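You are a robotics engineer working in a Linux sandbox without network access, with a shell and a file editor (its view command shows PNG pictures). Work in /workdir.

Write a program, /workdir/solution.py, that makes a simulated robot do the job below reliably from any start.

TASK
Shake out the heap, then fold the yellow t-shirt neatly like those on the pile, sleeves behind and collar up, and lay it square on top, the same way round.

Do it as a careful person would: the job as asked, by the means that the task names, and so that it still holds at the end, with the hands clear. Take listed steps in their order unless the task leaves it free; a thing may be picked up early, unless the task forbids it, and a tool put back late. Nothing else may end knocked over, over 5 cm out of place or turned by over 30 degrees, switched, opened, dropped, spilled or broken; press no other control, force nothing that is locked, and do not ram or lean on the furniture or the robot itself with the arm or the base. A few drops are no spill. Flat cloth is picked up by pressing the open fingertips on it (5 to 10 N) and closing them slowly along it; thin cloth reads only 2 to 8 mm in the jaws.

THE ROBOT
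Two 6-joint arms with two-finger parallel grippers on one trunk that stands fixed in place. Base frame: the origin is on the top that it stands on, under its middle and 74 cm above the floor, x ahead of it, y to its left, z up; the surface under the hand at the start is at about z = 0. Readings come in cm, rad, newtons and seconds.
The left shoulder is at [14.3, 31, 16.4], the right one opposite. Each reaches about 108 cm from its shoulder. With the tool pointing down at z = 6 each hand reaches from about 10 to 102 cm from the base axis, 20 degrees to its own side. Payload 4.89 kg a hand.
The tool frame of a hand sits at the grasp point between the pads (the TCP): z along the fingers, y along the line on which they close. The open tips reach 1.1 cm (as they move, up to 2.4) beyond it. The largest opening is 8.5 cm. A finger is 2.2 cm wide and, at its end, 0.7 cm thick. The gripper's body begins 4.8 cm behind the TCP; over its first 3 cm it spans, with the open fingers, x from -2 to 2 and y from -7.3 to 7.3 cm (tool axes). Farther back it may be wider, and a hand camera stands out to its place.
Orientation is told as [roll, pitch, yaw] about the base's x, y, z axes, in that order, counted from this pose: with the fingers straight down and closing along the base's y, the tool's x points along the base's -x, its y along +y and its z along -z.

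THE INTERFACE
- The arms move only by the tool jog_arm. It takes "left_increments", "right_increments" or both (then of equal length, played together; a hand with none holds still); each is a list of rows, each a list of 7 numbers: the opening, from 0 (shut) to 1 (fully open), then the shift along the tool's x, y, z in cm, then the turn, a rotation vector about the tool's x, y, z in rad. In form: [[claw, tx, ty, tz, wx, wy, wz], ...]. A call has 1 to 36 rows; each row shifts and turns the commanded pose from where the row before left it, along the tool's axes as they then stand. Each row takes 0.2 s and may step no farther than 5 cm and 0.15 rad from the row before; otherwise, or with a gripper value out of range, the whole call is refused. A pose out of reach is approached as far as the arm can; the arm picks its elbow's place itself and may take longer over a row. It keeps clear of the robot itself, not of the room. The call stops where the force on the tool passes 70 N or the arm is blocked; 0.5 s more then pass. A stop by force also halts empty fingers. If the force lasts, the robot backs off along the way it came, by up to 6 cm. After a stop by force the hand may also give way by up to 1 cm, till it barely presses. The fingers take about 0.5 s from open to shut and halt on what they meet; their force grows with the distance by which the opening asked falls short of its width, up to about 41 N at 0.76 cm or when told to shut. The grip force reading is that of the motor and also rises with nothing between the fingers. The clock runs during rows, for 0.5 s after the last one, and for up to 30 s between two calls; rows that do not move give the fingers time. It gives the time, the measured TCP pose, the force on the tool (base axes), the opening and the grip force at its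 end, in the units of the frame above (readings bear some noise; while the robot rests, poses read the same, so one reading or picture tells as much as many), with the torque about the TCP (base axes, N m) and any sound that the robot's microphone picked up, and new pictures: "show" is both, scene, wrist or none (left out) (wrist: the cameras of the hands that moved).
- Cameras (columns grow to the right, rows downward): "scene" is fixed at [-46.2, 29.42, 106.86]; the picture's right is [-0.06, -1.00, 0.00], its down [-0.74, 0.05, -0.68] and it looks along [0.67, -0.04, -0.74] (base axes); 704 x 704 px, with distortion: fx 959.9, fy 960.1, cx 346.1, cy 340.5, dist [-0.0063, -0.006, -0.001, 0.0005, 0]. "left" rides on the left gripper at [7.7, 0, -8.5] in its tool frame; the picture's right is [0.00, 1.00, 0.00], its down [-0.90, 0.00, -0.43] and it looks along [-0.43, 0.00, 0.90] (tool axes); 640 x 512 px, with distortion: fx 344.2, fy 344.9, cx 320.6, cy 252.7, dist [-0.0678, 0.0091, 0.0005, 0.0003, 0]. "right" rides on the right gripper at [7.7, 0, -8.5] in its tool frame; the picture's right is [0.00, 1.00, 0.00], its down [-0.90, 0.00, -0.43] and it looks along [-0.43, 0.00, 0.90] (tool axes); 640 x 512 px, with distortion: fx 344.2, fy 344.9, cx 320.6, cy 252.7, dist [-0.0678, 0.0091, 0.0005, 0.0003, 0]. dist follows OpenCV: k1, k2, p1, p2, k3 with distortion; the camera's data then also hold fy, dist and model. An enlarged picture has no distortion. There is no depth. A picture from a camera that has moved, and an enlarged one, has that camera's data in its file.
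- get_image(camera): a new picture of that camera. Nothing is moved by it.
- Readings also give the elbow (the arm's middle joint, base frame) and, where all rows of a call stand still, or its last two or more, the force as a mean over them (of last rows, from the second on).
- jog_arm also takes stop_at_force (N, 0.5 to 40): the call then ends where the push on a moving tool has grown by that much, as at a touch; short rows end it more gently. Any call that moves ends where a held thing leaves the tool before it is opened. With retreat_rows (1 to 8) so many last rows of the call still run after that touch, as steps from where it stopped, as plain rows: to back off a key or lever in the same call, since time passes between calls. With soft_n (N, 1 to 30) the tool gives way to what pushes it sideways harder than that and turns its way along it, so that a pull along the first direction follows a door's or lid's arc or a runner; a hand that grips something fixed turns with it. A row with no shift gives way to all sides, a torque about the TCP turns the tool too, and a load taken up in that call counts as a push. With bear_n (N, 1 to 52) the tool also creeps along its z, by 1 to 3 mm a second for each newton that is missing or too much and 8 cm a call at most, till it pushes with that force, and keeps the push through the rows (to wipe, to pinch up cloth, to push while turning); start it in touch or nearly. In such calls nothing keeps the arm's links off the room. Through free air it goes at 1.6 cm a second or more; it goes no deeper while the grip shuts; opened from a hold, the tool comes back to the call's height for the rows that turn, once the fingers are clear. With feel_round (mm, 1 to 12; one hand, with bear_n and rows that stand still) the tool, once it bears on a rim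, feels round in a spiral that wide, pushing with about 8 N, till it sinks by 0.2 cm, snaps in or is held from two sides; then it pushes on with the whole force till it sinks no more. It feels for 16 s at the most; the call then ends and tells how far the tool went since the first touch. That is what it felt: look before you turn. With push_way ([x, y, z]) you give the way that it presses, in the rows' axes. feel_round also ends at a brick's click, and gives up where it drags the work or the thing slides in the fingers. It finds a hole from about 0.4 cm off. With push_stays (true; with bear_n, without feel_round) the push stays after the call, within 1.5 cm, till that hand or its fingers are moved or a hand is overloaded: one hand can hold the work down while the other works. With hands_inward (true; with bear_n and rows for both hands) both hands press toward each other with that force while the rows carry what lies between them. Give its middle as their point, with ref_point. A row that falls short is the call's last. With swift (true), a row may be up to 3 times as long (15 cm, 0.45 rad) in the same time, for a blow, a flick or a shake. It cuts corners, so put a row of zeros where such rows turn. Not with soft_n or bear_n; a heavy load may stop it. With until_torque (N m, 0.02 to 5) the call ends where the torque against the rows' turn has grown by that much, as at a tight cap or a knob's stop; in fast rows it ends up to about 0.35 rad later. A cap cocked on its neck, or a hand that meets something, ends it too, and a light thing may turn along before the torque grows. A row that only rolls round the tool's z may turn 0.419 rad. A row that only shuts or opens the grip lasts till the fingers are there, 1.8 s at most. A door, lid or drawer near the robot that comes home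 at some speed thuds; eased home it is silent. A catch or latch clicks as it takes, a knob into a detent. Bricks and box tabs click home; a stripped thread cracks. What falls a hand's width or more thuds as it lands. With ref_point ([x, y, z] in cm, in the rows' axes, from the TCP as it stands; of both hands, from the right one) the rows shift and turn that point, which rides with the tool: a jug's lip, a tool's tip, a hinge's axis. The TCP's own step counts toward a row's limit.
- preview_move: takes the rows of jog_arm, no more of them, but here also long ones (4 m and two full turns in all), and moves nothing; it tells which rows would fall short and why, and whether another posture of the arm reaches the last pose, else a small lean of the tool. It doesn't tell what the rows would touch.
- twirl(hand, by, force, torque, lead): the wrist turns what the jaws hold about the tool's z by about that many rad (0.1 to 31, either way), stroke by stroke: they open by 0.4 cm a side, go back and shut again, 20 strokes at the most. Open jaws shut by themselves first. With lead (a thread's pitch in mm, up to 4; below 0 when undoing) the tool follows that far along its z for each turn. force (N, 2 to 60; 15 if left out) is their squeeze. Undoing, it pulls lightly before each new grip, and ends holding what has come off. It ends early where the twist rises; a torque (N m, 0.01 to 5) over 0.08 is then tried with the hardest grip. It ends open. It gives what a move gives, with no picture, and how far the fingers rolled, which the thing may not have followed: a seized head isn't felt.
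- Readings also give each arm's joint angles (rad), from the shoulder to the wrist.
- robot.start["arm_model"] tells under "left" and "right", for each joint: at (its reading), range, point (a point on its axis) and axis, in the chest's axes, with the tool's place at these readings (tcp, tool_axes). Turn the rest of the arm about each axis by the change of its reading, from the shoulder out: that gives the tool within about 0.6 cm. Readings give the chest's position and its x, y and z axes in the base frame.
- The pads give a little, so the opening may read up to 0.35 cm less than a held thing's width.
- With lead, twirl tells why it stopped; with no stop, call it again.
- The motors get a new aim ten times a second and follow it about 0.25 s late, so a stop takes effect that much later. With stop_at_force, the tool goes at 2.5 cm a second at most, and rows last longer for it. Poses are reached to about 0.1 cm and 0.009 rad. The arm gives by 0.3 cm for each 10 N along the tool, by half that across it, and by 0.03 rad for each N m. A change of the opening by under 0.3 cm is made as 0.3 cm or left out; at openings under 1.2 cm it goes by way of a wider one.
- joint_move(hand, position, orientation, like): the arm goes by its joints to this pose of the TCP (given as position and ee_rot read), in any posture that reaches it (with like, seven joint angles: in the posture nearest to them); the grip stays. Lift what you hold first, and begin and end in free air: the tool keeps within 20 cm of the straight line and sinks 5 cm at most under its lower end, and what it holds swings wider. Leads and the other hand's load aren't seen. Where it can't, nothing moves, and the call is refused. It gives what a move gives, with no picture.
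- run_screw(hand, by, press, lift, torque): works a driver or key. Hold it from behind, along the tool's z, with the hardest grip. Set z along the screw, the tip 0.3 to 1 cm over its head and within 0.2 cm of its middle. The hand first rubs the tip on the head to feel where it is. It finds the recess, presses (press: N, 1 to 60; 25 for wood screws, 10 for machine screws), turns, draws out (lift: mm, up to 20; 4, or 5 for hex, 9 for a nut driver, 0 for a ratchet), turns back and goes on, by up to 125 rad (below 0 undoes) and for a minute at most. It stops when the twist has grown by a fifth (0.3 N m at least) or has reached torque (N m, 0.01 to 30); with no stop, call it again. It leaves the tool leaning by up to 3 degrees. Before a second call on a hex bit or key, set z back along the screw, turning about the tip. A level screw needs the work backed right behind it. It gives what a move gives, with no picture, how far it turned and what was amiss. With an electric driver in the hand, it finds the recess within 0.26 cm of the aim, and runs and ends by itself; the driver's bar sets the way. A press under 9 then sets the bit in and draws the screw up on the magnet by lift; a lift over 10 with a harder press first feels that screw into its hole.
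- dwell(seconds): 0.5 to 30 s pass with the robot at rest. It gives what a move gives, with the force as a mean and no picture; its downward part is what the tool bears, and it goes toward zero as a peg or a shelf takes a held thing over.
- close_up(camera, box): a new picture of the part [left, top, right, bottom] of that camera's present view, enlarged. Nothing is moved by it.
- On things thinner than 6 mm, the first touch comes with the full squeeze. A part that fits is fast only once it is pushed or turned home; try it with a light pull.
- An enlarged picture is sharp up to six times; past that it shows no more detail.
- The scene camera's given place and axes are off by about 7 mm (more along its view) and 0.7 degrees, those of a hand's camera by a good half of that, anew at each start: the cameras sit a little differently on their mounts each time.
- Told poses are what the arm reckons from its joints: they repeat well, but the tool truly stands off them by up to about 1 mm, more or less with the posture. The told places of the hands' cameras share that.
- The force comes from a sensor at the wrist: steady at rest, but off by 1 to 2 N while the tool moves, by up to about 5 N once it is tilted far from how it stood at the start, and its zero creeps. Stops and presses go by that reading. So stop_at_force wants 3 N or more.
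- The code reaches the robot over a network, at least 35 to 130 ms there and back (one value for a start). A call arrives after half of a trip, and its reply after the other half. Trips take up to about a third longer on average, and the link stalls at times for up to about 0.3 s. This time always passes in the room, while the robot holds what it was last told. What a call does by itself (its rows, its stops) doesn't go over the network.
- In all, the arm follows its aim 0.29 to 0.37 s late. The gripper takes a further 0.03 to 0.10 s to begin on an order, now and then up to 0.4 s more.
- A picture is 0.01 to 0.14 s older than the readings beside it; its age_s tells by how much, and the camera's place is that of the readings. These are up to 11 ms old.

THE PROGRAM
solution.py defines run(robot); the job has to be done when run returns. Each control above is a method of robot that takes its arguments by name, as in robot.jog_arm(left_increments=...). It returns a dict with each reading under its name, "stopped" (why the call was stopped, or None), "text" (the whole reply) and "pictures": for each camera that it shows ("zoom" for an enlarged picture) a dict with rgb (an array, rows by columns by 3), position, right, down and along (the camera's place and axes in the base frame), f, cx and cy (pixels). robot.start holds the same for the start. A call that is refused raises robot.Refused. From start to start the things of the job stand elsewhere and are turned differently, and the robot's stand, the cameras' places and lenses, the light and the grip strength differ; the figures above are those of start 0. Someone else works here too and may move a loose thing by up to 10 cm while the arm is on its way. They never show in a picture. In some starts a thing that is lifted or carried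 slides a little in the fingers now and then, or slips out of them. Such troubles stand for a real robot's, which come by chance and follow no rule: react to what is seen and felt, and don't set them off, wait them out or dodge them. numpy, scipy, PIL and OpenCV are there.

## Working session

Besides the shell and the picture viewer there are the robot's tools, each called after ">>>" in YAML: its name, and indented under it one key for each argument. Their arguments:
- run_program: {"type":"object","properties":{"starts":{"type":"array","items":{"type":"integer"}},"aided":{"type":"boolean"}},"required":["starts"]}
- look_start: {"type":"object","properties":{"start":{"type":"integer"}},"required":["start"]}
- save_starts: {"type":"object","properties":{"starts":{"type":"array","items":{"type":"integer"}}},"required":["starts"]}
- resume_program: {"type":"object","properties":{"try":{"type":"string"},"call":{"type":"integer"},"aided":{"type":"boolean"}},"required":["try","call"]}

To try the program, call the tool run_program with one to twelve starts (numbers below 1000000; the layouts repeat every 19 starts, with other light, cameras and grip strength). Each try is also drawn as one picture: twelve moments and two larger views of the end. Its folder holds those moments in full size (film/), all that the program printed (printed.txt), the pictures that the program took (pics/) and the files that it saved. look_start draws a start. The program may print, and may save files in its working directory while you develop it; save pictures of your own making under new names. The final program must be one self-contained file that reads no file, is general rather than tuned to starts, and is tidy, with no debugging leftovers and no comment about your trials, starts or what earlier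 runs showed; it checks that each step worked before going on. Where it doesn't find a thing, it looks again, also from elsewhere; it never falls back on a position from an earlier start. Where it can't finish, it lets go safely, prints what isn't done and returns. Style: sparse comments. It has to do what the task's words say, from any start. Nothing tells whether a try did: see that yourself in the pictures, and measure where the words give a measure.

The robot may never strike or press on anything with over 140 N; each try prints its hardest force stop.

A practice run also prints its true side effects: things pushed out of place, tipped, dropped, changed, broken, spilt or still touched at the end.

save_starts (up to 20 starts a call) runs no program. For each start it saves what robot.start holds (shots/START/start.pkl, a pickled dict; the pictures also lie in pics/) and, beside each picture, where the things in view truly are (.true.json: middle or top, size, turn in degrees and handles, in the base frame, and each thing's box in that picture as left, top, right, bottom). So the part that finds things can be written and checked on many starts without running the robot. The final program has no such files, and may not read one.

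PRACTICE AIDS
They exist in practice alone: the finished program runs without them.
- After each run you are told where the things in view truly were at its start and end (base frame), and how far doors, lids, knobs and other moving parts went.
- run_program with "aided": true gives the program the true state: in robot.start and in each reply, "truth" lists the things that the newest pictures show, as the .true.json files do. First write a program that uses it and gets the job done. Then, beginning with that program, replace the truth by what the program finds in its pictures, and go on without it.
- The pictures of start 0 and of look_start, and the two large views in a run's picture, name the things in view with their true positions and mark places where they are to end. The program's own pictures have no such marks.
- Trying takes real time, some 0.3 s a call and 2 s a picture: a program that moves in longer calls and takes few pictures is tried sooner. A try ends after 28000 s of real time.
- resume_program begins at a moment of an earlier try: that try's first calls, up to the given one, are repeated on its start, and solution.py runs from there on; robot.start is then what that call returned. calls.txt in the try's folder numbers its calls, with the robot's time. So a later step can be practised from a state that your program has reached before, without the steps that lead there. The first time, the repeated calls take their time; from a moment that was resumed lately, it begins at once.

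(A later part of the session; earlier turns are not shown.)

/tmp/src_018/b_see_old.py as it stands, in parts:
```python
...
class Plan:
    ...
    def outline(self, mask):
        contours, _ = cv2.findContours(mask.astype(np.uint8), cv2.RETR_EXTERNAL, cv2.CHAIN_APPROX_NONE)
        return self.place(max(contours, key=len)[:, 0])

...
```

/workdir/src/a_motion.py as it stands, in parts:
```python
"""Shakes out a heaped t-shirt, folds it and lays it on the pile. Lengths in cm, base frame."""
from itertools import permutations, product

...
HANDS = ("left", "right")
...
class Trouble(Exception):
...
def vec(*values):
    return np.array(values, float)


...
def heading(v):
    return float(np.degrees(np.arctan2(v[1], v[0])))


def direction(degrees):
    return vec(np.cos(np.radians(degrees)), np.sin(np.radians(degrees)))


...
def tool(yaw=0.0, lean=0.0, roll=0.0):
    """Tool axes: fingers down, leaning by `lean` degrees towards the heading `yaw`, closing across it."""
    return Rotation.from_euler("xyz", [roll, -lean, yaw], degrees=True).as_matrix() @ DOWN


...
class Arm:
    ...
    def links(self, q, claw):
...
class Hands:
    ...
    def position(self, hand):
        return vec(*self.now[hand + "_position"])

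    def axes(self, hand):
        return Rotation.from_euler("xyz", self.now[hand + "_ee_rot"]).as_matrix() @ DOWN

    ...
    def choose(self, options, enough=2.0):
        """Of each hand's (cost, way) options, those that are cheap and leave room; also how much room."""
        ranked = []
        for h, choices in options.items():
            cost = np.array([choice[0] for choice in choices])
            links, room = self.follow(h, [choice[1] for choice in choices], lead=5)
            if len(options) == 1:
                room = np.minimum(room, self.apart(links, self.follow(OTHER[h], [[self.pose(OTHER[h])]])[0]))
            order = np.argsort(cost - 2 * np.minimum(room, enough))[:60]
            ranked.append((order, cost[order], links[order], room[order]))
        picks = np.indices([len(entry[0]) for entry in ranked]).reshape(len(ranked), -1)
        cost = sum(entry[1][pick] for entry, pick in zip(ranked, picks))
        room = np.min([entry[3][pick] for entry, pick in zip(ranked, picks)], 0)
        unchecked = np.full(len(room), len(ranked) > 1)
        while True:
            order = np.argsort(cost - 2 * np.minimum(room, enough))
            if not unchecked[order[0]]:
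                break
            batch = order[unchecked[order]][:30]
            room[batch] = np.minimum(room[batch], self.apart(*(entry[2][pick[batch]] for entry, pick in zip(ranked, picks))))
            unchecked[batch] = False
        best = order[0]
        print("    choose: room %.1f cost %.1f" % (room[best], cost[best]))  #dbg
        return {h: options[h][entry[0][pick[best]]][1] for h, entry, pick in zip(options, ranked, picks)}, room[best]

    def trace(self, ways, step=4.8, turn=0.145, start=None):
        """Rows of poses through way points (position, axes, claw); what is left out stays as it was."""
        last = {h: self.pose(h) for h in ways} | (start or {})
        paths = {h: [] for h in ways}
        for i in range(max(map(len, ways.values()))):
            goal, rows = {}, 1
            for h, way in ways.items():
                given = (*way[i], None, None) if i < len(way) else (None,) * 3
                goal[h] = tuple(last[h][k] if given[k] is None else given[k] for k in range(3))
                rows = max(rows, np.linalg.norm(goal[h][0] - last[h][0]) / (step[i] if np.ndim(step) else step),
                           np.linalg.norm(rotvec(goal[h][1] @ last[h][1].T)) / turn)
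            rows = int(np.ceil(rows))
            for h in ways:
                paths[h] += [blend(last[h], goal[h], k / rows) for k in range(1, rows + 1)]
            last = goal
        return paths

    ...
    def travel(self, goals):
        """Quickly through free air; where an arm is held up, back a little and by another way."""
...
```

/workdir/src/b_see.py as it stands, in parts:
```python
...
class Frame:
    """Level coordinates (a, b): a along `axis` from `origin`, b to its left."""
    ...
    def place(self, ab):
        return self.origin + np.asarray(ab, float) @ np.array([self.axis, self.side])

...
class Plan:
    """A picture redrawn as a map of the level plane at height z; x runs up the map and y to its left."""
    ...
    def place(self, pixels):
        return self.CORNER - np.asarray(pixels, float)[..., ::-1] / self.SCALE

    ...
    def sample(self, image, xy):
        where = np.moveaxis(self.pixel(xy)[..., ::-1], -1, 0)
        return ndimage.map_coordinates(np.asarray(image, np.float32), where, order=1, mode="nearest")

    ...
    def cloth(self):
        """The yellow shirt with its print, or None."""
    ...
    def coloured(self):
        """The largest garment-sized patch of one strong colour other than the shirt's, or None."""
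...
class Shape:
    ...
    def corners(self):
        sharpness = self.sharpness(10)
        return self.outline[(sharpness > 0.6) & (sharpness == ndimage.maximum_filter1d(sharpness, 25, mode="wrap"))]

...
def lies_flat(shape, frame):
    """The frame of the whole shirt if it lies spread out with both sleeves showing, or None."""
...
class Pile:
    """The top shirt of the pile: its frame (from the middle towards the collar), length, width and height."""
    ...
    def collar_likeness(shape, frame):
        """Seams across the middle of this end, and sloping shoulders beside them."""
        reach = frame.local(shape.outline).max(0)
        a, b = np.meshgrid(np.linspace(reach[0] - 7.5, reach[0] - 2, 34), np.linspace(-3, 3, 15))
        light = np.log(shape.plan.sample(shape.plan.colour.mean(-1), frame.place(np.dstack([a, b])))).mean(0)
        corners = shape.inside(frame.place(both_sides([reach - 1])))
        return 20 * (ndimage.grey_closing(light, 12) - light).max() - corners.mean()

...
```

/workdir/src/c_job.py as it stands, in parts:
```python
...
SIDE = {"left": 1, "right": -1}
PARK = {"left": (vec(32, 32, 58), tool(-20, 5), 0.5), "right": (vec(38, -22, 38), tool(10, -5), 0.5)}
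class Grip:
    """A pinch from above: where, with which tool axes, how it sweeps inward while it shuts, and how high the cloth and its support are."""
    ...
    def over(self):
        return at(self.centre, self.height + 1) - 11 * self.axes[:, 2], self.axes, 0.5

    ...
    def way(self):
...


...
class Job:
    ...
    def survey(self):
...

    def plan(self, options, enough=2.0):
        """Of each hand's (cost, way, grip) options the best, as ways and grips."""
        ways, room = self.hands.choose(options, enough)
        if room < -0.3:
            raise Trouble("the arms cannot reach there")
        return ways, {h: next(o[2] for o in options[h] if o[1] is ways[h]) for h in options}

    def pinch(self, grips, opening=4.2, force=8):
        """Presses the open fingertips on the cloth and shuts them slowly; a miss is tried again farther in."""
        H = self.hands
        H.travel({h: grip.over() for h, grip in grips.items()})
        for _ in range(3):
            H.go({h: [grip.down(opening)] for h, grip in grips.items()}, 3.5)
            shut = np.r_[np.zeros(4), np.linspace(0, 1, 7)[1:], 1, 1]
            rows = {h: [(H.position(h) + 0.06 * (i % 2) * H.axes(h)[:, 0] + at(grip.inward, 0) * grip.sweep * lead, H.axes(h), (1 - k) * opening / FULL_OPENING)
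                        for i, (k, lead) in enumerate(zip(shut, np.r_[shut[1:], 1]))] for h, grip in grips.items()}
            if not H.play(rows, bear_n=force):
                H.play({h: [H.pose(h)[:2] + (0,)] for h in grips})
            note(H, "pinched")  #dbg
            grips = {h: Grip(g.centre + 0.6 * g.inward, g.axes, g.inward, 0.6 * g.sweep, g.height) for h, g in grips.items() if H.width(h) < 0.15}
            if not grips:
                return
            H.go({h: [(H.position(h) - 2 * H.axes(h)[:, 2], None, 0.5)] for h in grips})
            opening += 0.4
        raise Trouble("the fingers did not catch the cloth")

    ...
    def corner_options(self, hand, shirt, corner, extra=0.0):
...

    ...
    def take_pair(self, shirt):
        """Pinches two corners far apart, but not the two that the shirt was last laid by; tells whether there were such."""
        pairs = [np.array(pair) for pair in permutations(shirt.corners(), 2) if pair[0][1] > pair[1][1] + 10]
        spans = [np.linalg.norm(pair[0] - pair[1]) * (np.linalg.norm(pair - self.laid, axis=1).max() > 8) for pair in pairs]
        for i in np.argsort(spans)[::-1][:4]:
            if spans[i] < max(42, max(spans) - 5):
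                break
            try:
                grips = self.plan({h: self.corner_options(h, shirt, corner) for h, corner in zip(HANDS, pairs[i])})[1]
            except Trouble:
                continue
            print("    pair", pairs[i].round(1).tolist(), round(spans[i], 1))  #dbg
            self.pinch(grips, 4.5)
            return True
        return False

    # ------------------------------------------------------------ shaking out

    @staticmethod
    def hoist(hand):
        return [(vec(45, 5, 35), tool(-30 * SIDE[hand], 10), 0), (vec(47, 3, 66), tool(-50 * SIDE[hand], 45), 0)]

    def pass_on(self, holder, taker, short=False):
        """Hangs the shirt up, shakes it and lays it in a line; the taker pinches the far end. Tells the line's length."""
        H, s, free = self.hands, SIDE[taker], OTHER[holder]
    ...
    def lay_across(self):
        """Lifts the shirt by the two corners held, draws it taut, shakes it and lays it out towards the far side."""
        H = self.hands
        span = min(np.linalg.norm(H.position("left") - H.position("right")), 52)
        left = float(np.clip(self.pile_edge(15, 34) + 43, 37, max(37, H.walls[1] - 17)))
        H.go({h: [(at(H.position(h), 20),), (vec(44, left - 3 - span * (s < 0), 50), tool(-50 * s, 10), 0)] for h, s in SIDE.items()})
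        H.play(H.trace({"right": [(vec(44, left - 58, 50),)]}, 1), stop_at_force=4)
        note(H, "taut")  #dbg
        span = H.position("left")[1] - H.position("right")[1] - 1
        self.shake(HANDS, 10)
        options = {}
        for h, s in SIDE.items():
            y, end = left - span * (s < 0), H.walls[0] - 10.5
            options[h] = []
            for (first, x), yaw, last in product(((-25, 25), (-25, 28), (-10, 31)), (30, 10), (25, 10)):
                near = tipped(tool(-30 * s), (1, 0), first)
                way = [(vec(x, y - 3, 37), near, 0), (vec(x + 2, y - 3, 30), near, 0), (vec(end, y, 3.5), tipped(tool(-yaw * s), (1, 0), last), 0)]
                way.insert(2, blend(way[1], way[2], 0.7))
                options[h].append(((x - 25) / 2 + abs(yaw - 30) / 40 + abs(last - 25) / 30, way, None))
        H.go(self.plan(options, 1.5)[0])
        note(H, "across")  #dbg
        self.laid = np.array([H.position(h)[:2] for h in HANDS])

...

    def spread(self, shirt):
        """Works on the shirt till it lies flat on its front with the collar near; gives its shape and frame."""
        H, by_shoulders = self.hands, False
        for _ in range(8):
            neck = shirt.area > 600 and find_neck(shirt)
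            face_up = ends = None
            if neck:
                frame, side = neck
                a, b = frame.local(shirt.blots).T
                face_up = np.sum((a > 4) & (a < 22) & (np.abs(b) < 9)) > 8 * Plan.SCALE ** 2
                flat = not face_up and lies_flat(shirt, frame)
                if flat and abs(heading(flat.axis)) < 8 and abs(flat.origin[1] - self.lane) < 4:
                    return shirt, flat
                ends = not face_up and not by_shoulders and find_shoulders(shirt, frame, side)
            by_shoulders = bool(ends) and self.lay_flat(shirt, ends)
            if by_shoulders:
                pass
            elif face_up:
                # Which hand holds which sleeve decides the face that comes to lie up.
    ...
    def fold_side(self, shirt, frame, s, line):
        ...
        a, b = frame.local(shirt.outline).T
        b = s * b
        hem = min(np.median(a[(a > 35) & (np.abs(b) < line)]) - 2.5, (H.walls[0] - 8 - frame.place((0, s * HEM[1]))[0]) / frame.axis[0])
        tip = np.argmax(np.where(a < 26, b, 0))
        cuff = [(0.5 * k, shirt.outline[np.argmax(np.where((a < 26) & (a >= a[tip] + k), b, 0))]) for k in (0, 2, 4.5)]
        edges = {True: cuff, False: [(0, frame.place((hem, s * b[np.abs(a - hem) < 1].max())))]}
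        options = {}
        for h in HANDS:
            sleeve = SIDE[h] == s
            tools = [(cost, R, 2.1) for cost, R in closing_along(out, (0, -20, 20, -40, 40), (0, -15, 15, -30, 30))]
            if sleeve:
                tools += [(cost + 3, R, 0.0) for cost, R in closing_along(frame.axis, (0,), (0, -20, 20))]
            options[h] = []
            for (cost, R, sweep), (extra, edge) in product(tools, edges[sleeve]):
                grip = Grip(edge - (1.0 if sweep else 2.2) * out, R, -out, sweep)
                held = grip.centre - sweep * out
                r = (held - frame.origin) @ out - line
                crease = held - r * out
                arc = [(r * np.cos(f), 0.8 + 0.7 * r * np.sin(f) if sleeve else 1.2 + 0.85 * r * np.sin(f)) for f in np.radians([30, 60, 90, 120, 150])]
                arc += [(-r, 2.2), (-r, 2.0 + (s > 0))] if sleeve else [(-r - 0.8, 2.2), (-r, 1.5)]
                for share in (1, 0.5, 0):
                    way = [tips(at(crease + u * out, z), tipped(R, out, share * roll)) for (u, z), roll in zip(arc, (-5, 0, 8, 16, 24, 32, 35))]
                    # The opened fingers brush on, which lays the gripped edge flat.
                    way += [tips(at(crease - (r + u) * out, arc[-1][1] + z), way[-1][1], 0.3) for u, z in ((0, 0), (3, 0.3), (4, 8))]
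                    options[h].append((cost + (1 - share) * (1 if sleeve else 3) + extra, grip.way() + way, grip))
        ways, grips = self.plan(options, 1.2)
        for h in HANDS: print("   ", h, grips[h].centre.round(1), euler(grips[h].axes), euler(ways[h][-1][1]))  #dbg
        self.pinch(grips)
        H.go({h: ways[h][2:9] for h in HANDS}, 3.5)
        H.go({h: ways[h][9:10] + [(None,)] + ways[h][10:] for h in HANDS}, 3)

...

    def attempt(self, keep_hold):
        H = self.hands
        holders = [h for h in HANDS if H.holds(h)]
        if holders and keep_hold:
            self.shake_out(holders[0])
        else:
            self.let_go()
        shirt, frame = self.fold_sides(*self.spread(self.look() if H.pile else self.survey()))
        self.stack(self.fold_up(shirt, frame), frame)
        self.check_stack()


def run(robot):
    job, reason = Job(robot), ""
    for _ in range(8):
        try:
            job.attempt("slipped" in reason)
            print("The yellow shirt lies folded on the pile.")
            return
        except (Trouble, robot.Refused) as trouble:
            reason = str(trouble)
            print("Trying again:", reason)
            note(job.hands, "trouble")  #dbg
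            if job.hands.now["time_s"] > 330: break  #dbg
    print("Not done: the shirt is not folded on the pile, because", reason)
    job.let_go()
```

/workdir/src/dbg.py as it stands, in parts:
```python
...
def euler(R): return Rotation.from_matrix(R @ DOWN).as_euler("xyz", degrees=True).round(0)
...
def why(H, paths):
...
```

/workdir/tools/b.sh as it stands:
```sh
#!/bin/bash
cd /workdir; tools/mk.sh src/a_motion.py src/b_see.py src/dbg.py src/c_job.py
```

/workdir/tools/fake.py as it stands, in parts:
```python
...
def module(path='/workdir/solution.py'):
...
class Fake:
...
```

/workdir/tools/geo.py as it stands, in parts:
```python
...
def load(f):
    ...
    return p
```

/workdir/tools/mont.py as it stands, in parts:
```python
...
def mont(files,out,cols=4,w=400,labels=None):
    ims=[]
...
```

```bash
cd /workdir; cat > tools/ed.py <<'E'
class Ed:
    def __init__(s,p): s.p='/workdir/src/'+p; s.t=open(s.p).read()
    def rep(s,a,b):
        assert s.t.count(a)==1,(a,s.t.count(a)); s.t=s.t.replace(a,b); return s
    def between(s,a,b,new):
        assert s.t.count(a)==1,(a,s.t.count(a))
        i=s.t.index(a); j=s.t.index(b,i) if b else len(s.t); s.t=s.t[:i]+new+s.t[j:]; return s
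    def save(s): open(s.p,'w').write(s.t)
E
python3 - <<'E'
import sys; sys.path.insert(0,'tools')
from ed import Ed
e=Ed('a_motion.py')
e.between("            order = np.argsort(cost - 2 * np.minimum(room, enough))[:60]","    def trace(",'''            cost = cost + 2 * np.maximum(0, enough - room)
            order = np.argsort(cost)[:60]
            ranked.append((order, cost[order], links[order], room[order]))
        picks = np.indices([len(entry[0]) for entry in ranked]).reshape(len(ranked), -1)
        cost = sum(entry[1][pick] for entry, pick in zip(ranked, picks))
        room = np.min([entry[3][pick] for entry, pick in zip(ranked, picks)], 0)
        unchecked = np.full(len(room), len(ranked) > 1)
        while unchecked[np.argmin(cost)]:
            order = np.argsort(cost)
            batch = order[unchecked[order]][:30]
            apart = self.apart(*(entry[2][pick[batch]] for entry, pick in zip(ranked, picks)))
            cost[batch] += 2 * np.maximum(0, enough - apart)
            room[batch], unchecked[batch] = np.minimum(room[batch], apart), False
        best = np.argmin(cost)
        print("    choose: room %.1f cost %.1f" % (room[best], cost[best]))  #dbg
        return {h: options[h][entry[0][pick[best]]][1] for h, entry, pick in zip(options, ranked, picks)}, room[best]

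''').save()
e=Ed('c_job.py')
e.rep("sleeve = SIDE[h] == s","sleeve = h == \"left\"").save()
E
tools/b.sh; (python3 tools/dry.py -q 0 1 2 3 4 5 6 7 8 > /tmp/d1.txt 2>&1 &  python3 tools/dry.py -q 9 10 11 12 13 14 15 16 17 18 > /tmp/d2.txt 2>&1; wait); cat /tmp/d1.txt /tmp/d2.txt | grep -v "survey\|stack pile\|lies folded" | cut -c1-170 | uniq
```

```text
===== 0
@83 fold_side     choose: room 0.5 cost 7.9
@83 fold_side   tight 0.6 (0.6, 'right', 'rail', 'box', 2)
@83 fold_side   tight 0.5 (0.5, 'right', 'rail', 'box', 10)
@83 fold_side   tight 0.5 (0.5, 'right', 'rail', 'box', 5)
@96 fold_side     choose: room 0.5 cost 4.0
@96 fold_side   tight 0.6 (0.6, 'right', 'rail', 'box', 2)
@96 fold_side   tight 0.5 (0.5, 'right', 'rail', 'box', 3)
@96 fold_side   tight 0.6 (0.6, 'right', 'rail', 'box', 3)
@142 check_stack time 145 cpu 9
===== 1
@80 fold_side     choose: room 0.5 cost 7.2
@80 fold_side   tight travel 0.8 (0.8, 'arms', 'w3-w2', 5)
@80 fold_side   tight 0.6 (0.6, 'right', 'rail', 'box', 2)
@80 fold_side   tight 0.5 (0.5, 'right', 'rail', 'box', 10)
@80 fold_side   tight 0.6 (0.6, 'right', 'rail', 'box', 5)
@93 fold_side     choose: room 0.5 cost 4.1
@93 fold_side   tight 0.6 (0.6, 'right', 'rail', 'box', 2)
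@93 fold_side   tight 0.6 (0.6, 'right', 'rail', 'box', 3)
@139 check_stack time 142 cpu 8
===== 2
@83 fold_side     choose: room 0.5 cost 5.8
@83 fold_side   tight 0.6 (0.6, 'right', 'rail', 'box', 2)
@83 fold_side   tight 0.5 (0.5, 'right', 'rail', 'box', 10)
@83 fold_side   tight 0.5 (0.5, 'right', 'rail', 'box', 5)
@96 fold_side     choose: room 0.5 cost 4.0
@96 fold_side   tight 0.6 (0.6, 'right', 'rail', 'box', 2)
@96 fold_side   tight 0.5 (0.5, 'right', 'rail', 'box', 3)
@96 fold_side   tight 0.6 (0.6, 'right', 'rail', 'box', 3)
@143 check_stack time 146 cpu 8
===== 3
@82 fold_side     choose: room 0.5 cost 4.9
@82 fold_side   tight 0.6 (0.6, 'right', 'rail', 'box', 2)
@82 fold_side   tight 0.6 (0.6, 'right', 'rail', 'box', 3)
@82 fold_side   tight 0.6 (0.6, 'right', 'rail', 'box', 5)
@97 fold_side     choose: room 0.5 cost 4.1
@97 fold_side   tight 0.6 (0.6, 'right', 'rail', 'box', 2)
@97 fold_side   tight 0.6 (0.6, 'right', 'rail', 'box', 3)
@144 check_stack time 147 cpu 9
===== 4
@82 fold_side     choose: room 0.2 cost 6.8
@82 fold_side   tight travel 1.0 (1.0, 'arms', 'box-cam', 9)
@82 fold_side   tight 0.3 (0.3, 'right', 'rail', 'box', 2)
@82 fold_side   tight 0.2 (0.2, 'right', 'rail', 'box', 10)
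@82 fold_side   tight 0.3 (0.3, 'right', 'rail', 'box', 5)
@96 fold_side     choose: room 0.2 cost 4.1
@96 fold_side   tight 0.3 (0.3, 'right', 'rail', 'box', 2)
@96 fold_side   tight 0.3 (0.3, 'right', 'rail', 'box', 4)
@96 fold_side   tight 0.3 (0.3, 'right', 'rail', 'box', 5)
@143 check_stack time 146 cpu 9
===== 5
@82 fold_side     choose: room 0.5 cost 4.4
@82 fold_side   tight 0.6 (0.6, 'right', 'rail', 'box', 2)
@82 fold_side   tight 0.6 (0.6, 'right', 'rail', 'box', 3)
@82 fold_side   tight 0.5 (0.5, 'right', 'rail', 'box', 5)
@96 fold_side     choose: room 0.2 cost 4.1
@96 fold_side   tight 0.3 (0.3, 'right', 'rail', 'box', 2)
@96 fold_side   tight 0.3 (0.3, 'right', 'rail', 'box', 4)
@96 fold_side   tight 0.3 (0.3, 'right', 'rail', 'box', 5)
@144 check_stack time 147 cpu 8
===== 6
@80 fold_side     choose: room 0.5 cost 6.9
@80 fold_side   tight travel 1.0 (1.0, 'arms', 'w3-w2', 5)
@80 fold_side   tight 0.6 (0.6, 'right', 'rail', 'box', 2)
@80 fold_side   tight 0.5 (0.5, 'right', 'rail', 'box', 11)
@80 fold_side   tight 0.1 (0.1, 'left', 'own', 'palm', 5)
@93 fold_side     choose: room 0.5 cost 4.0
@93 fold_side   tight 0.6 (0.6, 'right', 'rail', 'box', 2)
@93 fold_side   tight 0.5 (0.5, 'right', 'rail', 'box', 3)
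@93 fold_side   tight 0.6 (0.6, 'right', 'rail', 'box', 3)
@139 check_stack time 142 cpu 8
===== 7
@79 fold_side     choose: room 0.5 cost 4.4
@79 fold_side   tight 0.6 (0.6, 'right', 'rail', 'box', 2)
@79 fold_side   tight 0.6 (0.6, 'right', 'rail', 'box', 3)
@79 fold_side   tight 0.5 (0.5, 'right', 'rail', 'box', 5)
@94 fold_side     choose: room 0.2 cost 4.1
@94 fold_side   tight 0.3 (0.3, 'right', 'rail', 'box', 2)
@94 fold_side   tight 0.3 (0.3, 'right', 'rail', 'box', 4)
@94 fold_side   tight 0.3 (0.3, 'right', 'rail', 'box', 5)
@121 stack     choose: room 0.4 cost 6.0
@121 stack   tight 0.4 (0.4, 'arms', 'tips-sh', 3)
@141 check_stack time 144 cpu 9
===== 8
@82 fold_side     choose: room 0.5 cost 7.0
@82 fold_side   tight 0.6 (0.6, 'right', 'rail', 'box', 2)
@82 fold_side   tight 0.6 (0.6, 'right', 'rail', 'box', 3)
@82 fold_side   tight 0.6 (0.6, 'right', 'rail', 'box', 5)
@97 fold_side     choose: room 0.5 cost 4.2
@97 fold_side   tight 0.6 (0.6, 'right', 'rail', 'box', 2)
@97 fold_side   tight 0.6 (0.6, 'right', 'rail', 'box', 8)
@97 fold_side   tight 0.6 (0.6, 'right', 'rail', 'box', 3)
@143 check_stack time 146 cpu 6
===== 9
@80 fold_side     choose: room 0.5 cost 4.4
@80 fold_side   tight 0.6 (0.6, 'right', 'rail', 'box', 2)
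@80 fold_side   tight 0.6 (0.6, 'right', 'rail', 'box', 3)
@80 fold_side   tight 0.5 (0.5, 'right', 'rail', 'box', 5)
@94 fold_side     choose: room 0.2 cost 4.1
@94 fold_side   tight 0.3 (0.3, 'right', 'rail', 'box', 2)
@94 fold_side   tight 0.3 (0.3, 'right', 'rail', 'box', 6)
@94 fold_side   tight 0.3 (0.3, 'right', 'rail', 'box', 5)
@142 check_stack time 145 cpu 8
===== 10
@79 fold_side     choose: room 0.5 cost 5.8
@79 fold_side   tight 0.6 (0.6, 'right', 'rail', 'box', 2)
@79 fold_side   tight 0.6 (0.6, 'right', 'rail', 'box', 3)
@79 fold_side   tight 0.5 (0.5, 'right', 'rail', 'box', 5)
@93 fold_side     choose: room 0.2 cost 4.1
@93 fold_side   tight 0.3 (0.3, 'right', 'rail', 'box', 2)
@93 fold_side   tight 0.3 (0.3, 'right', 'rail', 'box', 4)
@93 fold_side   tight 0.3 (0.3, 'right', 'rail', 'box', 5)
@141 check_stack time 144 cpu 9
===== 11
@79 fold_side     choose: room 0.5 cost 4.4
@79 fold_side   tight 0.6 (0.6, 'right', 'rail', 'box', 2)
@79 fold_side   tight 0.6 (0.6, 'right', 'rail', 'box', 3)
@79 fold_side   tight 0.5 (0.5, 'right', 'rail', 'box', 5)
@94 fold_side     choose: room 0.2 cost 4.1
@94 fold_side   tight 0.3 (0.3, 'right', 'rail', 'box', 2)
@94 fold_side   tight 0.3 (0.3, 'right', 'rail', 'box', 6)
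@94 fold_side   tight 0.3 (0.3, 'right', 'rail', 'box', 5)
@141 check_stack time 144 cpu 9
===== 12
@79 fold_side     choose: room 0.3 cost 5.8
@79 fold_side   tight travel 0.3 (0.3, 'arms', 'w3-cam', 8)
@79 fold_side   tight 0.4 (0.4, 'right', 'rail', 'box', 2)
@79 fold_side   tight 0.4 (0.4, 'right', 'rail', 'box', 3)
@79 fold_side   tight 0.4 (0.4, 'right', 'rail', 'box', 0)
@93 fold_side     choose: room 0.2 cost 4.8
@93 fold_side   tight travel 0.8 (0.8, 'left', 'wall', 'w1', 8)
@93 fold_side   tight 0.3 (0.3, 'right', 'rail', 'box', 2)
@93 fold_side   tight 0.3 (0.3, 'right', 'rail', 'box', 4)
@93 fold_side   tight 0.3 (0.3, 'right', 'rail', 'box', 5)
@140 check_stack time 143 cpu 9
===== 13
@79 fold_side     choose: room 0.5 cost 5.4
@79 fold_side   tight 0.6 (0.6, 'right', 'rail', 'box', 2)
@79 fold_side   tight 0.6 (0.6, 'right', 'rail', 'box', 3)
@79 fold_side   tight 0.5 (0.5, 'right', 'rail', 'box', 5)
@94 fold_side     choose: room 0.2 cost 4.1
@94 fold_side   tight 0.3 (0.3, 'right', 'rail', 'box', 2)
@94 fold_side   tight 0.3 (0.3, 'right', 'rail', 'box', 4)
@94 fold_side   tight 0.3 (0.3, 'right', 'rail', 'box', 5)
@141 check_stack time 144 cpu 9
===== 14
@79 fold_side     choose: room 0.3 cost 6.1
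@79 fold_side   tight travel 0.6 (0.6, 'arms', 'box-cam', 9)
@79 fold_side   tight 0.4 (0.4, 'right', 'rail', 'box', 2)
@79 fold_side   tight 0.4 (0.4, 'right', 'rail', 'box', 3)
@79 fold_side   tight 0.4 (0.4, 'right', 'rail', 'box', 0)
@94 fold_side     choose: room 0.5 cost 5.2
@94 fold_side   tight 0.6 (0.6, 'right', 'rail', 'box', 2)
@94 fold_side   tight 0.5 (0.5, 'right', 'rail', 'box', 4)
@94 fold_side   tight 0.6 (0.6, 'right', 'rail', 'box', 3)
@139 check_stack time 142 cpu 8
===== 15
@82 fold_side     choose: room 0.5 cost 4.4
@82 fold_side   tight 0.6 (0.6, 'right', 'rail', 'box', 2)
@82 fold_side   tight 0.6 (0.6, 'right', 'rail', 'box', 3)
@82 fold_side   tight 0.5 (0.5, 'right', 'rail', 'box', 5)
@96 fold_side     choose: room 0.2 cost 4.1
@96 fold_side   tight 0.3 (0.3, 'right', 'rail', 'box', 2)
@96 fold_side   tight 0.3 (0.3, 'right', 'rail', 'box', 6)
@96 fold_side   tight 0.3 (0.3, 'right', 'rail', 'box', 5)
@143 check_stack time 146 cpu 8
===== 16
@82 fold_side     choose: room 0.2 cost 6.8
@82 fold_side   tight travel 1.0 (1.0, 'arms', 'box-cam', 9)
@82 fold_side   tight 0.3 (0.3, 'right', 'rail', 'box', 2)
@82 fold_side   tight 0.2 (0.2, 'right', 'rail', 'box', 10)
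@82 fold_side   tight 0.3 (0.3, 'right', 'rail', 'box', 5)
@97 fold_side     choose: room 0.2 cost 4.1
@97 fold_side   tight 0.3 (0.3, 'right', 'rail', 'box', 2)
@97 fold_side   tight 0.3 (0.3, 'right', 'rail', 'box', 6)
@97 fold_side   tight 0.3 (0.3, 'right', 'rail', 'box', 5)
@144 check_stack time 147 cpu 8
===== 17
@79 fold_side     choose: room 0.5 cost 5.8
@79 fold_side   tight 0.6 (0.6, 'right', 'rail', 'box', 2)
@79 fold_side   tight 0.6 (0.6, 'right', 'rail', 'box', 3)
@79 fold_side   tight 0.5 (0.5, 'right', 'rail', 'box', 5)
@94 fold_side     choose: room 0.2 cost 4.1
@94 fold_side   tight 0.3 (0.3, 'right', 'rail', 'box', 2)
@94 fold_side   tight 0.3 (0.3, 'right', 'rail', 'box', 6)
@94 fold_side   tight 0.3 (0.3, 'right', 'rail', 'box', 5)
@141 check_stack time 144 cpu 6
===== 18
@79 fold_side     choose: room 0.5 cost 6.0
@79 fold_side   tight 0.6 (0.6, 'right', 'rail', 'box', 2)
@79 fold_side   tight 0.6 (0.6, 'right', 'rail', 'box', 8)
@79 fold_side   tight 0.5 (0.5, 'right', 'rail', 'box', 5)
@94 fold_side     choose: room 0.5 cost 5.2
@94 fold_side   tight 0.6 (0.6, 'right', 'rail', 'box', 2)
@94 fold_side   tight 0.6 (0.6, 'right', 'rail', 'box', 9)
@94 fold_side   tight 0.6 (0.6, 'right', 'rail', 'box', 3)
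@140 check_stack time 143 cpu 7
```

```bash
cd /workdir; cat > /tmp/t5.py <<'E'
import sys,pickle; sys.path.insert(0,'/workdir/tools')
from fake import *
S=module(); os.chdir('/tmp/fk'); S.keep=lambda *a:None; S.note=lambda *a:None
F=Fake(S,18); J=S.Job(F); H=J.hands; H.walls=S.vec(64,55.5)
H.travel({"left": (S.vec(42, 20, 50), S.tool(0, -14), 1.0), "right": S.PARK["right"]})
for y in (3,20,36):
  for lean in (15,22,30):
   for yaw in (0,):
    g=S.Grip(S.vec(56,y),S.tool(yaw,lean),S.vec(0,1))
    H.travel({"right":g.over()})
    print(y,lean,S.why(H,{"right":g.way()}))
E
python3 /tmp/t5.py
```

```text
3 15 (0.2, 'right', 'rail', 'box', 1)
3 22 (1.8, 'right', 'rail', 'box', 1)
3 30 (3.6, 'right', 'rail', 'box', 1)
20 15 (0.2, 'right', 'rail', 'box', 1)
20 22 (1.8, 'right', 'rail', 'box', 1)
20 30 (3.6, 'right', 'rail', 'box', 1)
36 15 (0.3, 'right', 'rail', 'box', 1)
36 22 (1.8, 'right', 'rail', 'box', 1)
36 30 (3.6, 'right', 'rail', 'box', 1)
```

```bash
cd /workdir; python3 - <<'E'
import sys; sys.path.insert(0,'tools')
from ed import Ed
e=Ed('c_job.py')
e.rep("(0, -20, 20, -40, 40), (0, -15, 15, -30, 30))]","(0, -20, 20, -40, 40), (0, -15, 15, -30, 30) if sleeve else (0, 15, 21, 27))]")
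e.rep("""    def spread(self, shirt):
""","""    def spread(self, shirt, anew):
""")
e.rep("H, by_shoulders = self.hands, False\n        for _ in range(8):","H, by_shoulders = self.hands, anew\n        for turn in range(8):")
e.rep("flat = not face_up and lies_flat(shirt, frame)","flat = not face_up and (turn or not anew) and lies_flat(shirt, frame)")
e.rep("    def attempt(self, keep_hold):","    def attempt(self, keep_hold, anew):")
e.rep("self.survey()))","self.survey(), anew))")
e.rep("""    job, reason = Job(robot), ""
""","""    job, reasons = Job(robot), [None, ""]
""")
e.rep("""job.attempt("slipped" in reason)""","""job.attempt("slipped" in reasons[-1], reasons[-1] == reasons[-2])""")
e.rep("""            reason = str(trouble)
            print("Trying again:", reason)""","""            reasons.append(str(trouble))
            print("Trying again:", trouble)""")
e.rep("because\", reason)","because\", reasons[-1])")
e.save()
E
tools/b.sh; (python3 tools/dry.py -q 0 1 2 3 4 5 6 7 8 > /tmp/d1.txt 2>&1 &  python3 tools/dry.py -q 9 10 11 12 13 14 15 16 17 18 > /tmp/d2.txt 2>&1; wait); cat /tmp/d1.txt /tmp/d2.txt | grep -v "survey\|stack pile\|lies folded" | cut -c1-170 | uniq
```

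```text
===== 0
@83 fold_side     choose: room 0.5 cost 7.9
@83 fold_side   tight 0.6 (0.6, 'right', 'rail', 'box', 2)
@83 fold_side   tight 0.5 (0.5, 'right', 'rail', 'box', 10)
@83 fold_side   tight 0.5 (0.5, 'right', 'rail', 'box', 5)
@142 check_stack time 145 cpu 9
===== 1
@80 fold_side     choose: room 0.5 cost 7.2
@80 fold_side   tight travel 0.8 (0.8, 'arms', 'w3-w2', 5)
@80 fold_side   tight 0.6 (0.6, 'right', 'rail', 'box', 2)
@80 fold_side   tight 0.5 (0.5, 'right', 'rail', 'box', 10)
@80 fold_side   tight 0.6 (0.6, 'right', 'rail', 'box', 5)
@139 check_stack time 142 cpu 8
===== 2
@83 fold_side     choose: room 0.5 cost 5.8
@83 fold_side   tight 0.6 (0.6, 'right', 'rail', 'box', 2)
@83 fold_side   tight 0.5 (0.5, 'right', 'rail', 'box', 10)
@83 fold_side   tight 0.5 (0.5, 'right', 'rail', 'box', 5)
@143 check_stack time 145 cpu 8
===== 3
@82 fold_side     choose: room 0.5 cost 4.9
@82 fold_side   tight 0.6 (0.6, 'right', 'rail', 'box', 2)
@82 fold_side   tight 0.6 (0.6, 'right', 'rail', 'box', 3)
@82 fold_side   tight 0.6 (0.6, 'right', 'rail', 'box', 5)
@144 check_stack time 146 cpu 8
===== 4
@82 fold_side     choose: room 1.1 cost 6.4
@140 check_stack time 143 cpu 9
===== 5
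@82 fold_side     choose: room 0.5 cost 4.4
@82 fold_side   tight 0.6 (0.6, 'right', 'rail', 'box', 2)
@82 fold_side   tight 0.6 (0.6, 'right', 'rail', 'box', 3)
@82 fold_side   tight 0.5 (0.5, 'right', 'rail', 'box', 5)
@142 check_stack time 145 cpu 9
===== 6
@80 fold_side     choose: room 0.5 cost 6.9
@80 fold_side   tight travel 1.0 (1.0, 'arms', 'w3-w2', 5)
@80 fold_side   tight 0.6 (0.6, 'right', 'rail', 'box', 2)
@80 fold_side   tight 0.5 (0.5, 'right', 'rail', 'box', 11)
@80 fold_side   tight 0.1 (0.1, 'left', 'own', 'palm', 5)
@139 check_stack time 142 cpu 8
===== 7
@79 fold_side     choose: room 0.5 cost 4.4
@79 fold_side   tight 0.6 (0.6, 'right', 'rail', 'box', 2)
@79 fold_side   tight 0.6 (0.6, 'right', 'rail', 'box', 3)
@79 fold_side   tight 0.5 (0.5, 'right', 'rail', 'box', 5)
@120 stack     choose: room 0.4 cost 6.0
@120 stack   tight 0.4 (0.4, 'arms', 'tips-sh', 3)
@139 check_stack time 142 cpu 9
===== 8
@82 fold_side     choose: room 0.5 cost 7.0
@82 fold_side   tight 0.6 (0.6, 'right', 'rail', 'box', 2)
@82 fold_side   tight 0.6 (0.6, 'right', 'rail', 'box', 3)
@82 fold_side   tight 0.6 (0.6, 'right', 'rail', 'box', 5)
@143 check_stack time 146 cpu 8
===== 9
@80 fold_side     choose: room 0.5 cost 4.4
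@80 fold_side   tight 0.6 (0.6, 'right', 'rail', 'box', 2)
@80 fold_side   tight 0.6 (0.6, 'right', 'rail', 'box', 3)
@80 fold_side   tight 0.5 (0.5, 'right', 'rail', 'box', 5)
@140 check_stack time 143 cpu 8
===== 10
@79 fold_side     choose: room 0.5 cost 5.8
@79 fold_side   tight 0.6 (0.6, 'right', 'rail', 'box', 2)
@79 fold_side   tight 0.6 (0.6, 'right', 'rail', 'box', 3)
@79 fold_side   tight 0.5 (0.5, 'right', 'rail', 'box', 5)
@139 check_stack time 142 cpu 9
===== 11
@79 fold_side     choose: room 0.5 cost 4.4
@79 fold_side   tight 0.6 (0.6, 'right', 'rail', 'box', 2)
@79 fold_side   tight 0.6 (0.6, 'right', 'rail', 'box', 3)
@79 fold_side   tight 0.5 (0.5, 'right', 'rail', 'box', 5)
@139 check_stack time 142 cpu 8
===== 12
@79 fold_side     choose: room 0.3 cost 5.8
@79 fold_side   tight travel 0.3 (0.3, 'arms', 'w3-cam', 8)
@79 fold_side   tight 0.4 (0.4, 'right', 'rail', 'box', 2)
@79 fold_side   tight 0.4 (0.4, 'right', 'rail', 'box', 3)
@79 fold_side   tight 0.4 (0.4, 'right', 'rail', 'box', 0)
@93 fold_side     choose: room 0.8 cost 3.9
@93 fold_side   tight travel 0.8 (0.8, 'left', 'wall', 'w1', 7)
@139 check_stack time 141 cpu 8
===== 13
@79 fold_side     choose: room 0.5 cost 5.4
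@79 fold_side   tight 0.6 (0.6, 'right', 'rail', 'box', 2)
@79 fold_side   tight 0.6 (0.6, 'right', 'rail', 'box', 3)
@79 fold_side   tight 0.5 (0.5, 'right', 'rail', 'box', 5)
@139 check_stack time 142 cpu 8
===== 14
@79 fold_side     choose: room 0.3 cost 6.1
@79 fold_side   tight travel 0.6 (0.6, 'arms', 'box-cam', 9)
@79 fold_side   tight 0.4 (0.4, 'right', 'rail', 'box', 2)
@79 fold_side   tight 0.4 (0.4, 'right', 'rail', 'box', 3)
@79 fold_side   tight 0.4 (0.4, 'right', 'rail', 'box', 0)
@94 fold_side     choose: room 0.5 cost 4.5
@94 fold_side   tight travel 0.5 (0.5, 'left', 'wall', 'w1', 7)
@94 fold_side   tight 0.7 (0.7, 'left', 'wall', 'w1', 0)
@139 check_stack time 142 cpu 9
===== 15
@82 fold_side     choose: room 0.5 cost 4.4
@82 fold_side   tight 0.6 (0.6, 'right', 'rail', 'box', 2)
@82 fold_side   tight 0.6 (0.6, 'right', 'rail', 'box', 3)
@82 fold_side   tight 0.5 (0.5, 'right', 'rail', 'box', 5)
@142 check_stack time 145 cpu 9
===== 16
@82 fold_side     choose: room 1.3 cost 6.2
@142 check_stack time 145 cpu 8
===== 17
@79 fold_side     choose: room 0.5 cost 5.8
@79 fold_side   tight 0.6 (0.6, 'right', 'rail', 'box', 2)
@79 fold_side   tight 0.6 (0.6, 'right', 'rail', 'box', 3)
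@79 fold_side   tight 0.5 (0.5, 'right', 'rail', 'box', 5)
@140 check_stack time 143 cpu 9
===== 18
@79 fold_side     choose: room 0.5 cost 6.0
@79 fold_side   tight 0.6 (0.6, 'right', 'rail', 'box', 2)
@79 fold_side   tight 0.6 (0.6, 'right', 'rail', 'box', 8)
@79 fold_side   tight 0.5 (0.5, 'right', 'rail', 'box', 5)
@140 check_stack time 143 cpu 7
```

```bash
cd /workdir; python3 - <<'E'
import sys; sys.path.insert(0,'tools')
from ed import Ed
e=Ed('c_job.py')
e.between("    def plan(self, options, enough=2.0):","    def pinch(",'''    def plan(self, options, enough=2.0, others=()):
        """Of each hand's (cost, way, grip) options the best, as ways and grips; where that is tight, other sets are tried."""
        best = None
        for choices in chain([options], others):
            ways, room = self.hands.choose(choices, enough)
            if not best or room > best[0] + 0.3:
                best = room, ways, {h: next(o[2] for o in choices[h] if o[1] is ways[h]) for h in choices}
            if room > 0.9:
                break
        if best[0] < -0.3:
            raise Trouble("the arms cannot reach there")
        return best[1:]

''')
e.rep("""        options = {}
        for h in HANDS:
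            sleeve = h == "left"
""","""        options = {}
        for sleeve in (True, False):
""")
e.rep("""            options[h] = []
            for (cost, R, sweep), (extra""","""            options[sleeve] = []
            for (cost, R, sweep), (extra""")
e.rep("options[h].append((cost + (1 - share)","options[sleeve].append((cost + (1 - share)")
e.rep("ways, grips = self.plan(options, 1.2)","""ways, grips = self.plan({"left": options[True], "right": options[False]}, 1.3, [{"left": options[False], "right": options[True]}])""")
e.between("        for i in np.argsort(spans)[::-1][:4]:","    # ------------------------------------------------------------ shaking",'''        wide = [pairs[i] for i in np.argsort(spans)[::-1][:4] if spans[i] > max(42, max(spans) - 5)]
        print("    pairs", [(p.round(1).tolist(), np.linalg.norm(p[0] - p[1]).round(1)) for p in wide])  #dbg
        options = ({h: self.corner_options(h, shirt, corner) for h, corner in zip(HANDS, pair)} for pair in wide)
        try:
            grips = self.plan(next(options), others=options)[1]
        except (Trouble, StopIteration):
            return False
        self.pinch(grips, 4.5)
        return True

''')
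e.save()
Ed('a_motion.py').rep("import permutations","import chain, permutations").save()
E
tools/b.sh; (python3 tools/dry.py -q 0 1 2 3 4 5 6 7 8 > /tmp/d1.txt 2>&1 &  python3 tools/dry.py -q 9 10 11 12 13 14 15 16 17 18 > /tmp/d2.txt 2>&1; wait); cat /tmp/d1.txt /tmp/d2.txt | grep -v "survey\|stack pile\|lies folded\|choose" | cut -c1-170 | uniq
```

```text
===== 0
@83 fold_side   tight 1.0 (1.0, 'arms', 'sh-cam', 5)
@142 check_stack time 145 cpu 10
===== 1
@80 fold_side   tight travel 0.8 (0.8, 'arms', 'w3-w2', 5)
@80 fold_side   tight 0.6 (0.6, 'right', 'rail', 'box', 2)
@80 fold_side   tight 0.5 (0.5, 'right', 'rail', 'box', 10)
@80 fold_side   tight 0.6 (0.6, 'right', 'rail', 'box', 5)
@139 check_stack time 142 cpu 10
===== 2
@83 fold_side   tight 0.6 (0.6, 'right', 'rail', 'box', 2)
@83 fold_side   tight 0.5 (0.5, 'right', 'rail', 'box', 10)
@83 fold_side   tight 0.5 (0.5, 'right', 'rail', 'box', 5)
@143 check_stack time 145 cpu 10
===== 3
@82 fold_side   tight 0.6 (0.6, 'right', 'rail', 'box', 2)
@82 fold_side   tight 0.6 (0.6, 'right', 'rail', 'box', 3)
@82 fold_side   tight 0.6 (0.6, 'right', 'rail', 'box', 5)
@144 check_stack time 146 cpu 9
===== 4
@140 check_stack time 143 cpu 8
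===== 5
@142 check_stack time 145 cpu 9
===== 6
@80 fold_side   tight travel 1.0 (1.0, 'arms', 'w3-w2', 5)
@80 fold_side   tight 0.6 (0.6, 'right', 'rail', 'box', 2)
@80 fold_side   tight 0.5 (0.5, 'right', 'rail', 'box', 11)
@80 fold_side   tight 0.1 (0.1, 'left', 'own', 'palm', 5)
@139 check_stack time 142 cpu 11
===== 7
@119 stack   tight 0.4 (0.4, 'arms', 'tips-sh', 3)
@139 check_stack time 142 cpu 9
===== 8
@82 fold_side   tight 0.6 (0.6, 'right', 'rail', 'box', 2)
@82 fold_side   tight 0.6 (0.6, 'right', 'rail', 'box', 3)
@82 fold_side   tight 0.6 (0.6, 'right', 'rail', 'box', 5)
@143 check_stack time 146 cpu 9
===== 9
@140 check_stack time 143 cpu 10
===== 10
@79 fold_side   tight 0.6 (0.6, 'right', 'rail', 'box', 2)
@79 fold_side   tight 0.6 (0.6, 'right', 'rail', 'box', 3)
@79 fold_side   tight 0.5 (0.5, 'right', 'rail', 'box', 5)
@139 check_stack time 142 cpu 10
===== 11
@139 check_stack time 142 cpu 9
===== 12
@79 fold_side   tight 0.6 (0.6, 'right', 'rail', 'box', 2)
@79 fold_side   tight 0.6 (0.6, 'right', 'rail', 'box', 3)
@79 fold_side   tight 0.5 (0.5, 'right', 'rail', 'box', 5)
@93 fold_side   tight travel 0.8 (0.8, 'left', 'wall', 'w1', 7)
@139 check_stack time 141 cpu 12
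===== 13
@79 fold_side   tight 0.6 (0.6, 'right', 'rail', 'box', 2)
@79 fold_side   tight 0.6 (0.6, 'right', 'rail', 'box', 3)
@79 fold_side   tight 0.5 (0.5, 'right', 'rail', 'box', 5)
@139 check_stack time 142 cpu 10
===== 14
@79 fold_side   tight travel 0.6 (0.6, 'arms', 'box-cam', 9)
@79 fold_side   tight 0.4 (0.4, 'right', 'rail', 'box', 2)
@79 fold_side   tight 0.4 (0.4, 'right', 'rail', 'box', 3)
@79 fold_side   tight 0.4 (0.4, 'right', 'rail', 'box', 0)
@139 check_stack time 142 cpu 10
===== 15
@141 check_stack time 144 cpu 10
===== 16
@142 check_stack time 145 cpu 8
===== 17
@79 fold_side   tight 0.6 (0.6, 'right', 'rail', 'box', 2)
@79 fold_side   tight 0.6 (0.6, 'right', 'rail', 'box', 3)
@79 fold_side   tight 0.5 (0.5, 'right', 'rail', 'box', 5)
@140 check_stack time 143 cpu 9
===== 18
@79 fold_side   tight 0.6 (0.6, 'right', 'rail', 'box', 2)
@79 fold_side   tight 0.6 (0.6, 'right', 'rail', 'box', 8)
@79 fold_side   tight 0.5 (0.5, 'right', 'rail', 'box', 5)
@140 check_stack time 143 cpu 8
```

```bash
cd /workdir; cat > /tmp/t6.py <<'E'
import sys,pickle; sys.path.insert(0,'/workdir/tools')
from fake import *
S=module(); os.chdir('/tmp/fk'); S.keep=lambda *a:None; S.note=lambda *a:None
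def case(start,pk,laid):
    print('==',start,pk)
    F=Fake(S,start); J=S.Job(F); H=J.hands; pic=pickle.load(open(f'/workdir/runs/018_start{start}/{pk}.pkl','rb')); H.walls=pic['walls']
    pp=pickle.load(open(f'/workdir/runs/018_start{start}/v01_pile.pkl','rb')); H.pile=S.Pile(S.Plan(pp,5.4,H.walls).coloured()); print(H.pile.frame.origin,S.heading(H.pile.frame.axis),H.pile.length,H.pile.width)
    H.travel({"left": (S.vec(42, J.lane-1, 50), S.tool(0, -14), 1.0), "right": S.PARK["right"]})
    sh=S.Plan(pic,0.6,H.walls).cloth(); J.laid=np.array(laid)
    print(sh.corners().round(0).tolist())
    if J.take_pair(sh): print([ (H.position(h).round(1),S.euler(H.axes(h))) for h in S.HANDS]); J.lay_across()
case(11,'v08_look',[(56,37),(56,-10)]); case(17,'v08_look',[(56,37),(56,-10)]); case(0,'v08_look',[(56,37),(56,-10)]); case(6,'v07_look',[(56,37),(56,-10)]); case(18,'v10_look',[(56,37),(56,-10)])
E
python3 /tmp/t6.py
```

```text
== 11 v08_look
[ 30.4743917  -27.80498575] -6.025369355157142 23.823693791635428 21.25793172974651
[[59.0, 19.0], [59.0, 40.0], [48.0, 37.0], [38.0, 21.0], [54.0, -4.0], [58.0, -11.0]]
    pairs [([[48.0, 36.6], [58.3, -11.3]], np.float64(49.0))]
    choose: room 1.7 cost 3.9
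[(array([49.6, 34.8,  3.4]), array([  0.,   0., -48.])), (array([57.5, -7.9,  3.6]), array([ -0., -35., -43.]))]
  tight 0.7 (0.7, 'right', 'rail', 'palm', 0)
    choose: room 1.8 cost 0.5
== 17 v08_look
[ 15.51009123 -21.42890373] -102.89302501614745 21.464507471833052 23.659349103459462
[[60.0, 39.0], [37.0, 36.0], [39.0, 27.0], [32.0, 2.0], [59.0, -11.0]]
    pairs [([[37.1, 35.5], [59.1, -11.5]], np.float64(51.9))]
    choose: room 2.4 cost 2.5
[(array([39.3, 34.4,  3.4]), array([  0.,   0., -27.])), (array([57.1, -8.3,  3.6]), array([  0., -35., -40.]))]
    choose: room 3.7 cost 0.0
== 0 v08_look
[ 22.95653093 -16.06523989] 29.879134361138153 23.648337094977627 21.24168090209973
[[55.0, 42.0], [28.0, 44.0], [24.0, 44.0], [21.0, 43.0], [18.0, 39.0], [15.0, 35.0], [13.0, 24.0], [16.0, 12.0], [19.0, 6.0], [28.0, 6.0], [55.0, 8.0]]
    pairs [([[55.1, 42.0], [18.9, 6.2]], np.float64(50.9)), ([[20.6, 43.0], [55.3, 8.2]], np.float64(49.2)), ([[55.1, 42.0], [16.4, 11.7]], np.float64(49.2)), ([[17.6, 39.2], [55.3, 8.2]], np.float64(48.8))]
    choose: room 2.0 cost 0.4
[(array([53.2, 40.2,  3.4]), array([ 0.,  0., 43.])), (array([20.6,  7.9,  3.4]), array([ 0.,  0., 44.]))]
    choose: room 3.1 cost 0.0
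== 6 v07_look
[ 17.85276492 -14.29887442] -1.0901420879003347 23.50235155311468 21.06650978679339
[[60.0, 39.0], [32.0, 44.0], [22.0, 47.0], [14.0, 30.0], [15.0, 19.0], [24.0, -0.0], [31.0, 4.0], [58.0, 6.0]]
    pairs [([[21.9, 46.9], [58.4, 5.8]], np.float64(55.0)), ([[59.6, 39.3], [24.1, -0.3]], np.float64(53.2)), ([[13.7, 29.7], [58.4, 5.8]], np.float64(50.7))]
    choose: room 2.4 cost 3.9
[(array([23.7, 43.8,  3.6]), array([ -0.,  35., -43.])), (array([55.9,  8.6,  3.6]), array([  0., -35., -49.]))]
    choose: room 4.5 cost 0.0
== 18 v10_look
[ 25.42305633 -21.41785879] 23.665025662662256 23.704067386901606 21.188852056874584
[[59.0, 26.0], [20.0, 30.0], [16.0, 28.0], [13.0, 16.0], [15.0, 13.0], [59.0, 11.0]]
    pairs [([[15.8, 28.2], [59.4, 11.2]], np.float64(46.9)), ([[59.1, 26.0], [13.4, 15.5]], np.float64(46.8)), ([[59.1, 26.0], [15.2, 12.6]], np.float64(45.9)), ([[20.3, 29.7], [59.4, 11.2]], np.float64(43.3))]
    choose: room 2.8 cost 4.0
[(array([18. , 26. ,  3.6]), array([ -0.,  20., -45.])), (array([56.3, 12.7,  3.6]), array([ -0., -35.,   8.]))]
  tight 0.9 (0.9, 'left', 'wall', 'el', 3)
    choose: room 2.7 cost 0.0
```

```bash
cd /workdir; cat > /tmp/t7.py <<'E'
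import sys,pickle,glob; sys.path.insert(0,'/workdir/tools')
from fake import *
import geo,cv2
from mont import mont
S=module(); ims=[]
for f in sorted(glob.glob('/workdir/runs/01[89]*/v01_pile.pkl')):
    p=pickle.load(open(f,'rb')); sh=S.Plan(p,5.4,p['walls']).coloured()
    middle, _, angle = cv2.minAreaRect(sh.outline.astype(np.float32))
    fr=[S.Frame(middle,S.direction(angle+t)) for t in (0,90,180,270)]
    P=S.Pile(sh)
    print(f[-28:],[(round(S.heading(g.axis)),round(float(S.Pile.collar_likeness(sh,g)),2)) for g in fr],P.frame.origin.round(1),round(S.heading(P.frame.axis),1),round(P.length,1),round(P.width,1),[(t['centre'],t['yaw']+90) for t in p['truth'] if 'blue' in t['name']])
    g=max(fr,key=lambda g:g.axis[0]); a,b=np.meshgrid(np.linspace(15,-15,300),np.linspace(15,-15,300),indexing='ij')
    L=np.log(sh.plan.sample(sh.plan.colour.mean(-1),g.place(np.dstack([a,b])))); L-=np.median(L[100:200,100:200])
    ims.append(cv2.cvtColor(np.clip(150+400*L,0,255).astype(np.uint8),cv2.COLOR_GRAY2BGR))
mont(ims,'/workdir/view/m1.png',6,300)
E
python3 /tmp/t7.py
```

```text
runs/018_start0/v01_pile.pkl [(31, 2.2), (121, 0.68), (-149, 0.62), (-59, 0.64)] [ 23.  -16.1] 29.9 23.6 21.2 [([22.9, -15.4, 5.2], 31.0)]
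uns/018_start11/v01_pile.pkl [(83, 0.82), (173, 0.44), (-97, 0.41), (-7, 2.1)] [ 30.5 -27.8] -6.0 23.8 21.3 [([30.9, -27.8, 5.2], -6.0)]
uns/018_start17/v01_pile.pkl [(81, 1.26), (171, 1.93), (-99, 2.45), (-9, 2.15)] [ 15.5 -21.4] -102.9 21.5 23.7 [([15.7, -21.4, 5.2], -9.0)]
uns/018_start18/v01_pile.pkl [(23, 2.35), (113, 0.84), (-157, 0.48), (-67, 0.74)] [ 25.4 -21.4] 23.7 23.7 21.2 [([25.6, -21.0, 5.2], 24.0)]
runs/018_start3/v01_pile.pkl [(66, 1.07), (156, 0.67), (-114, 0.69), (-24, 2.2)] [ 28.4 -20.5] -23.1 23.7 21.3 [([28.7, -20.3, 5.2], -23.0)]
runs/018_start6/v01_pile.pkl [(0, 2.22), (90, 0.73), (180, 0.57), (-90, 0.58)] [ 17.9 -14.3] -1.1 23.5 21.1 [([18.9, -14.4, 5.2], -1.0)]
```

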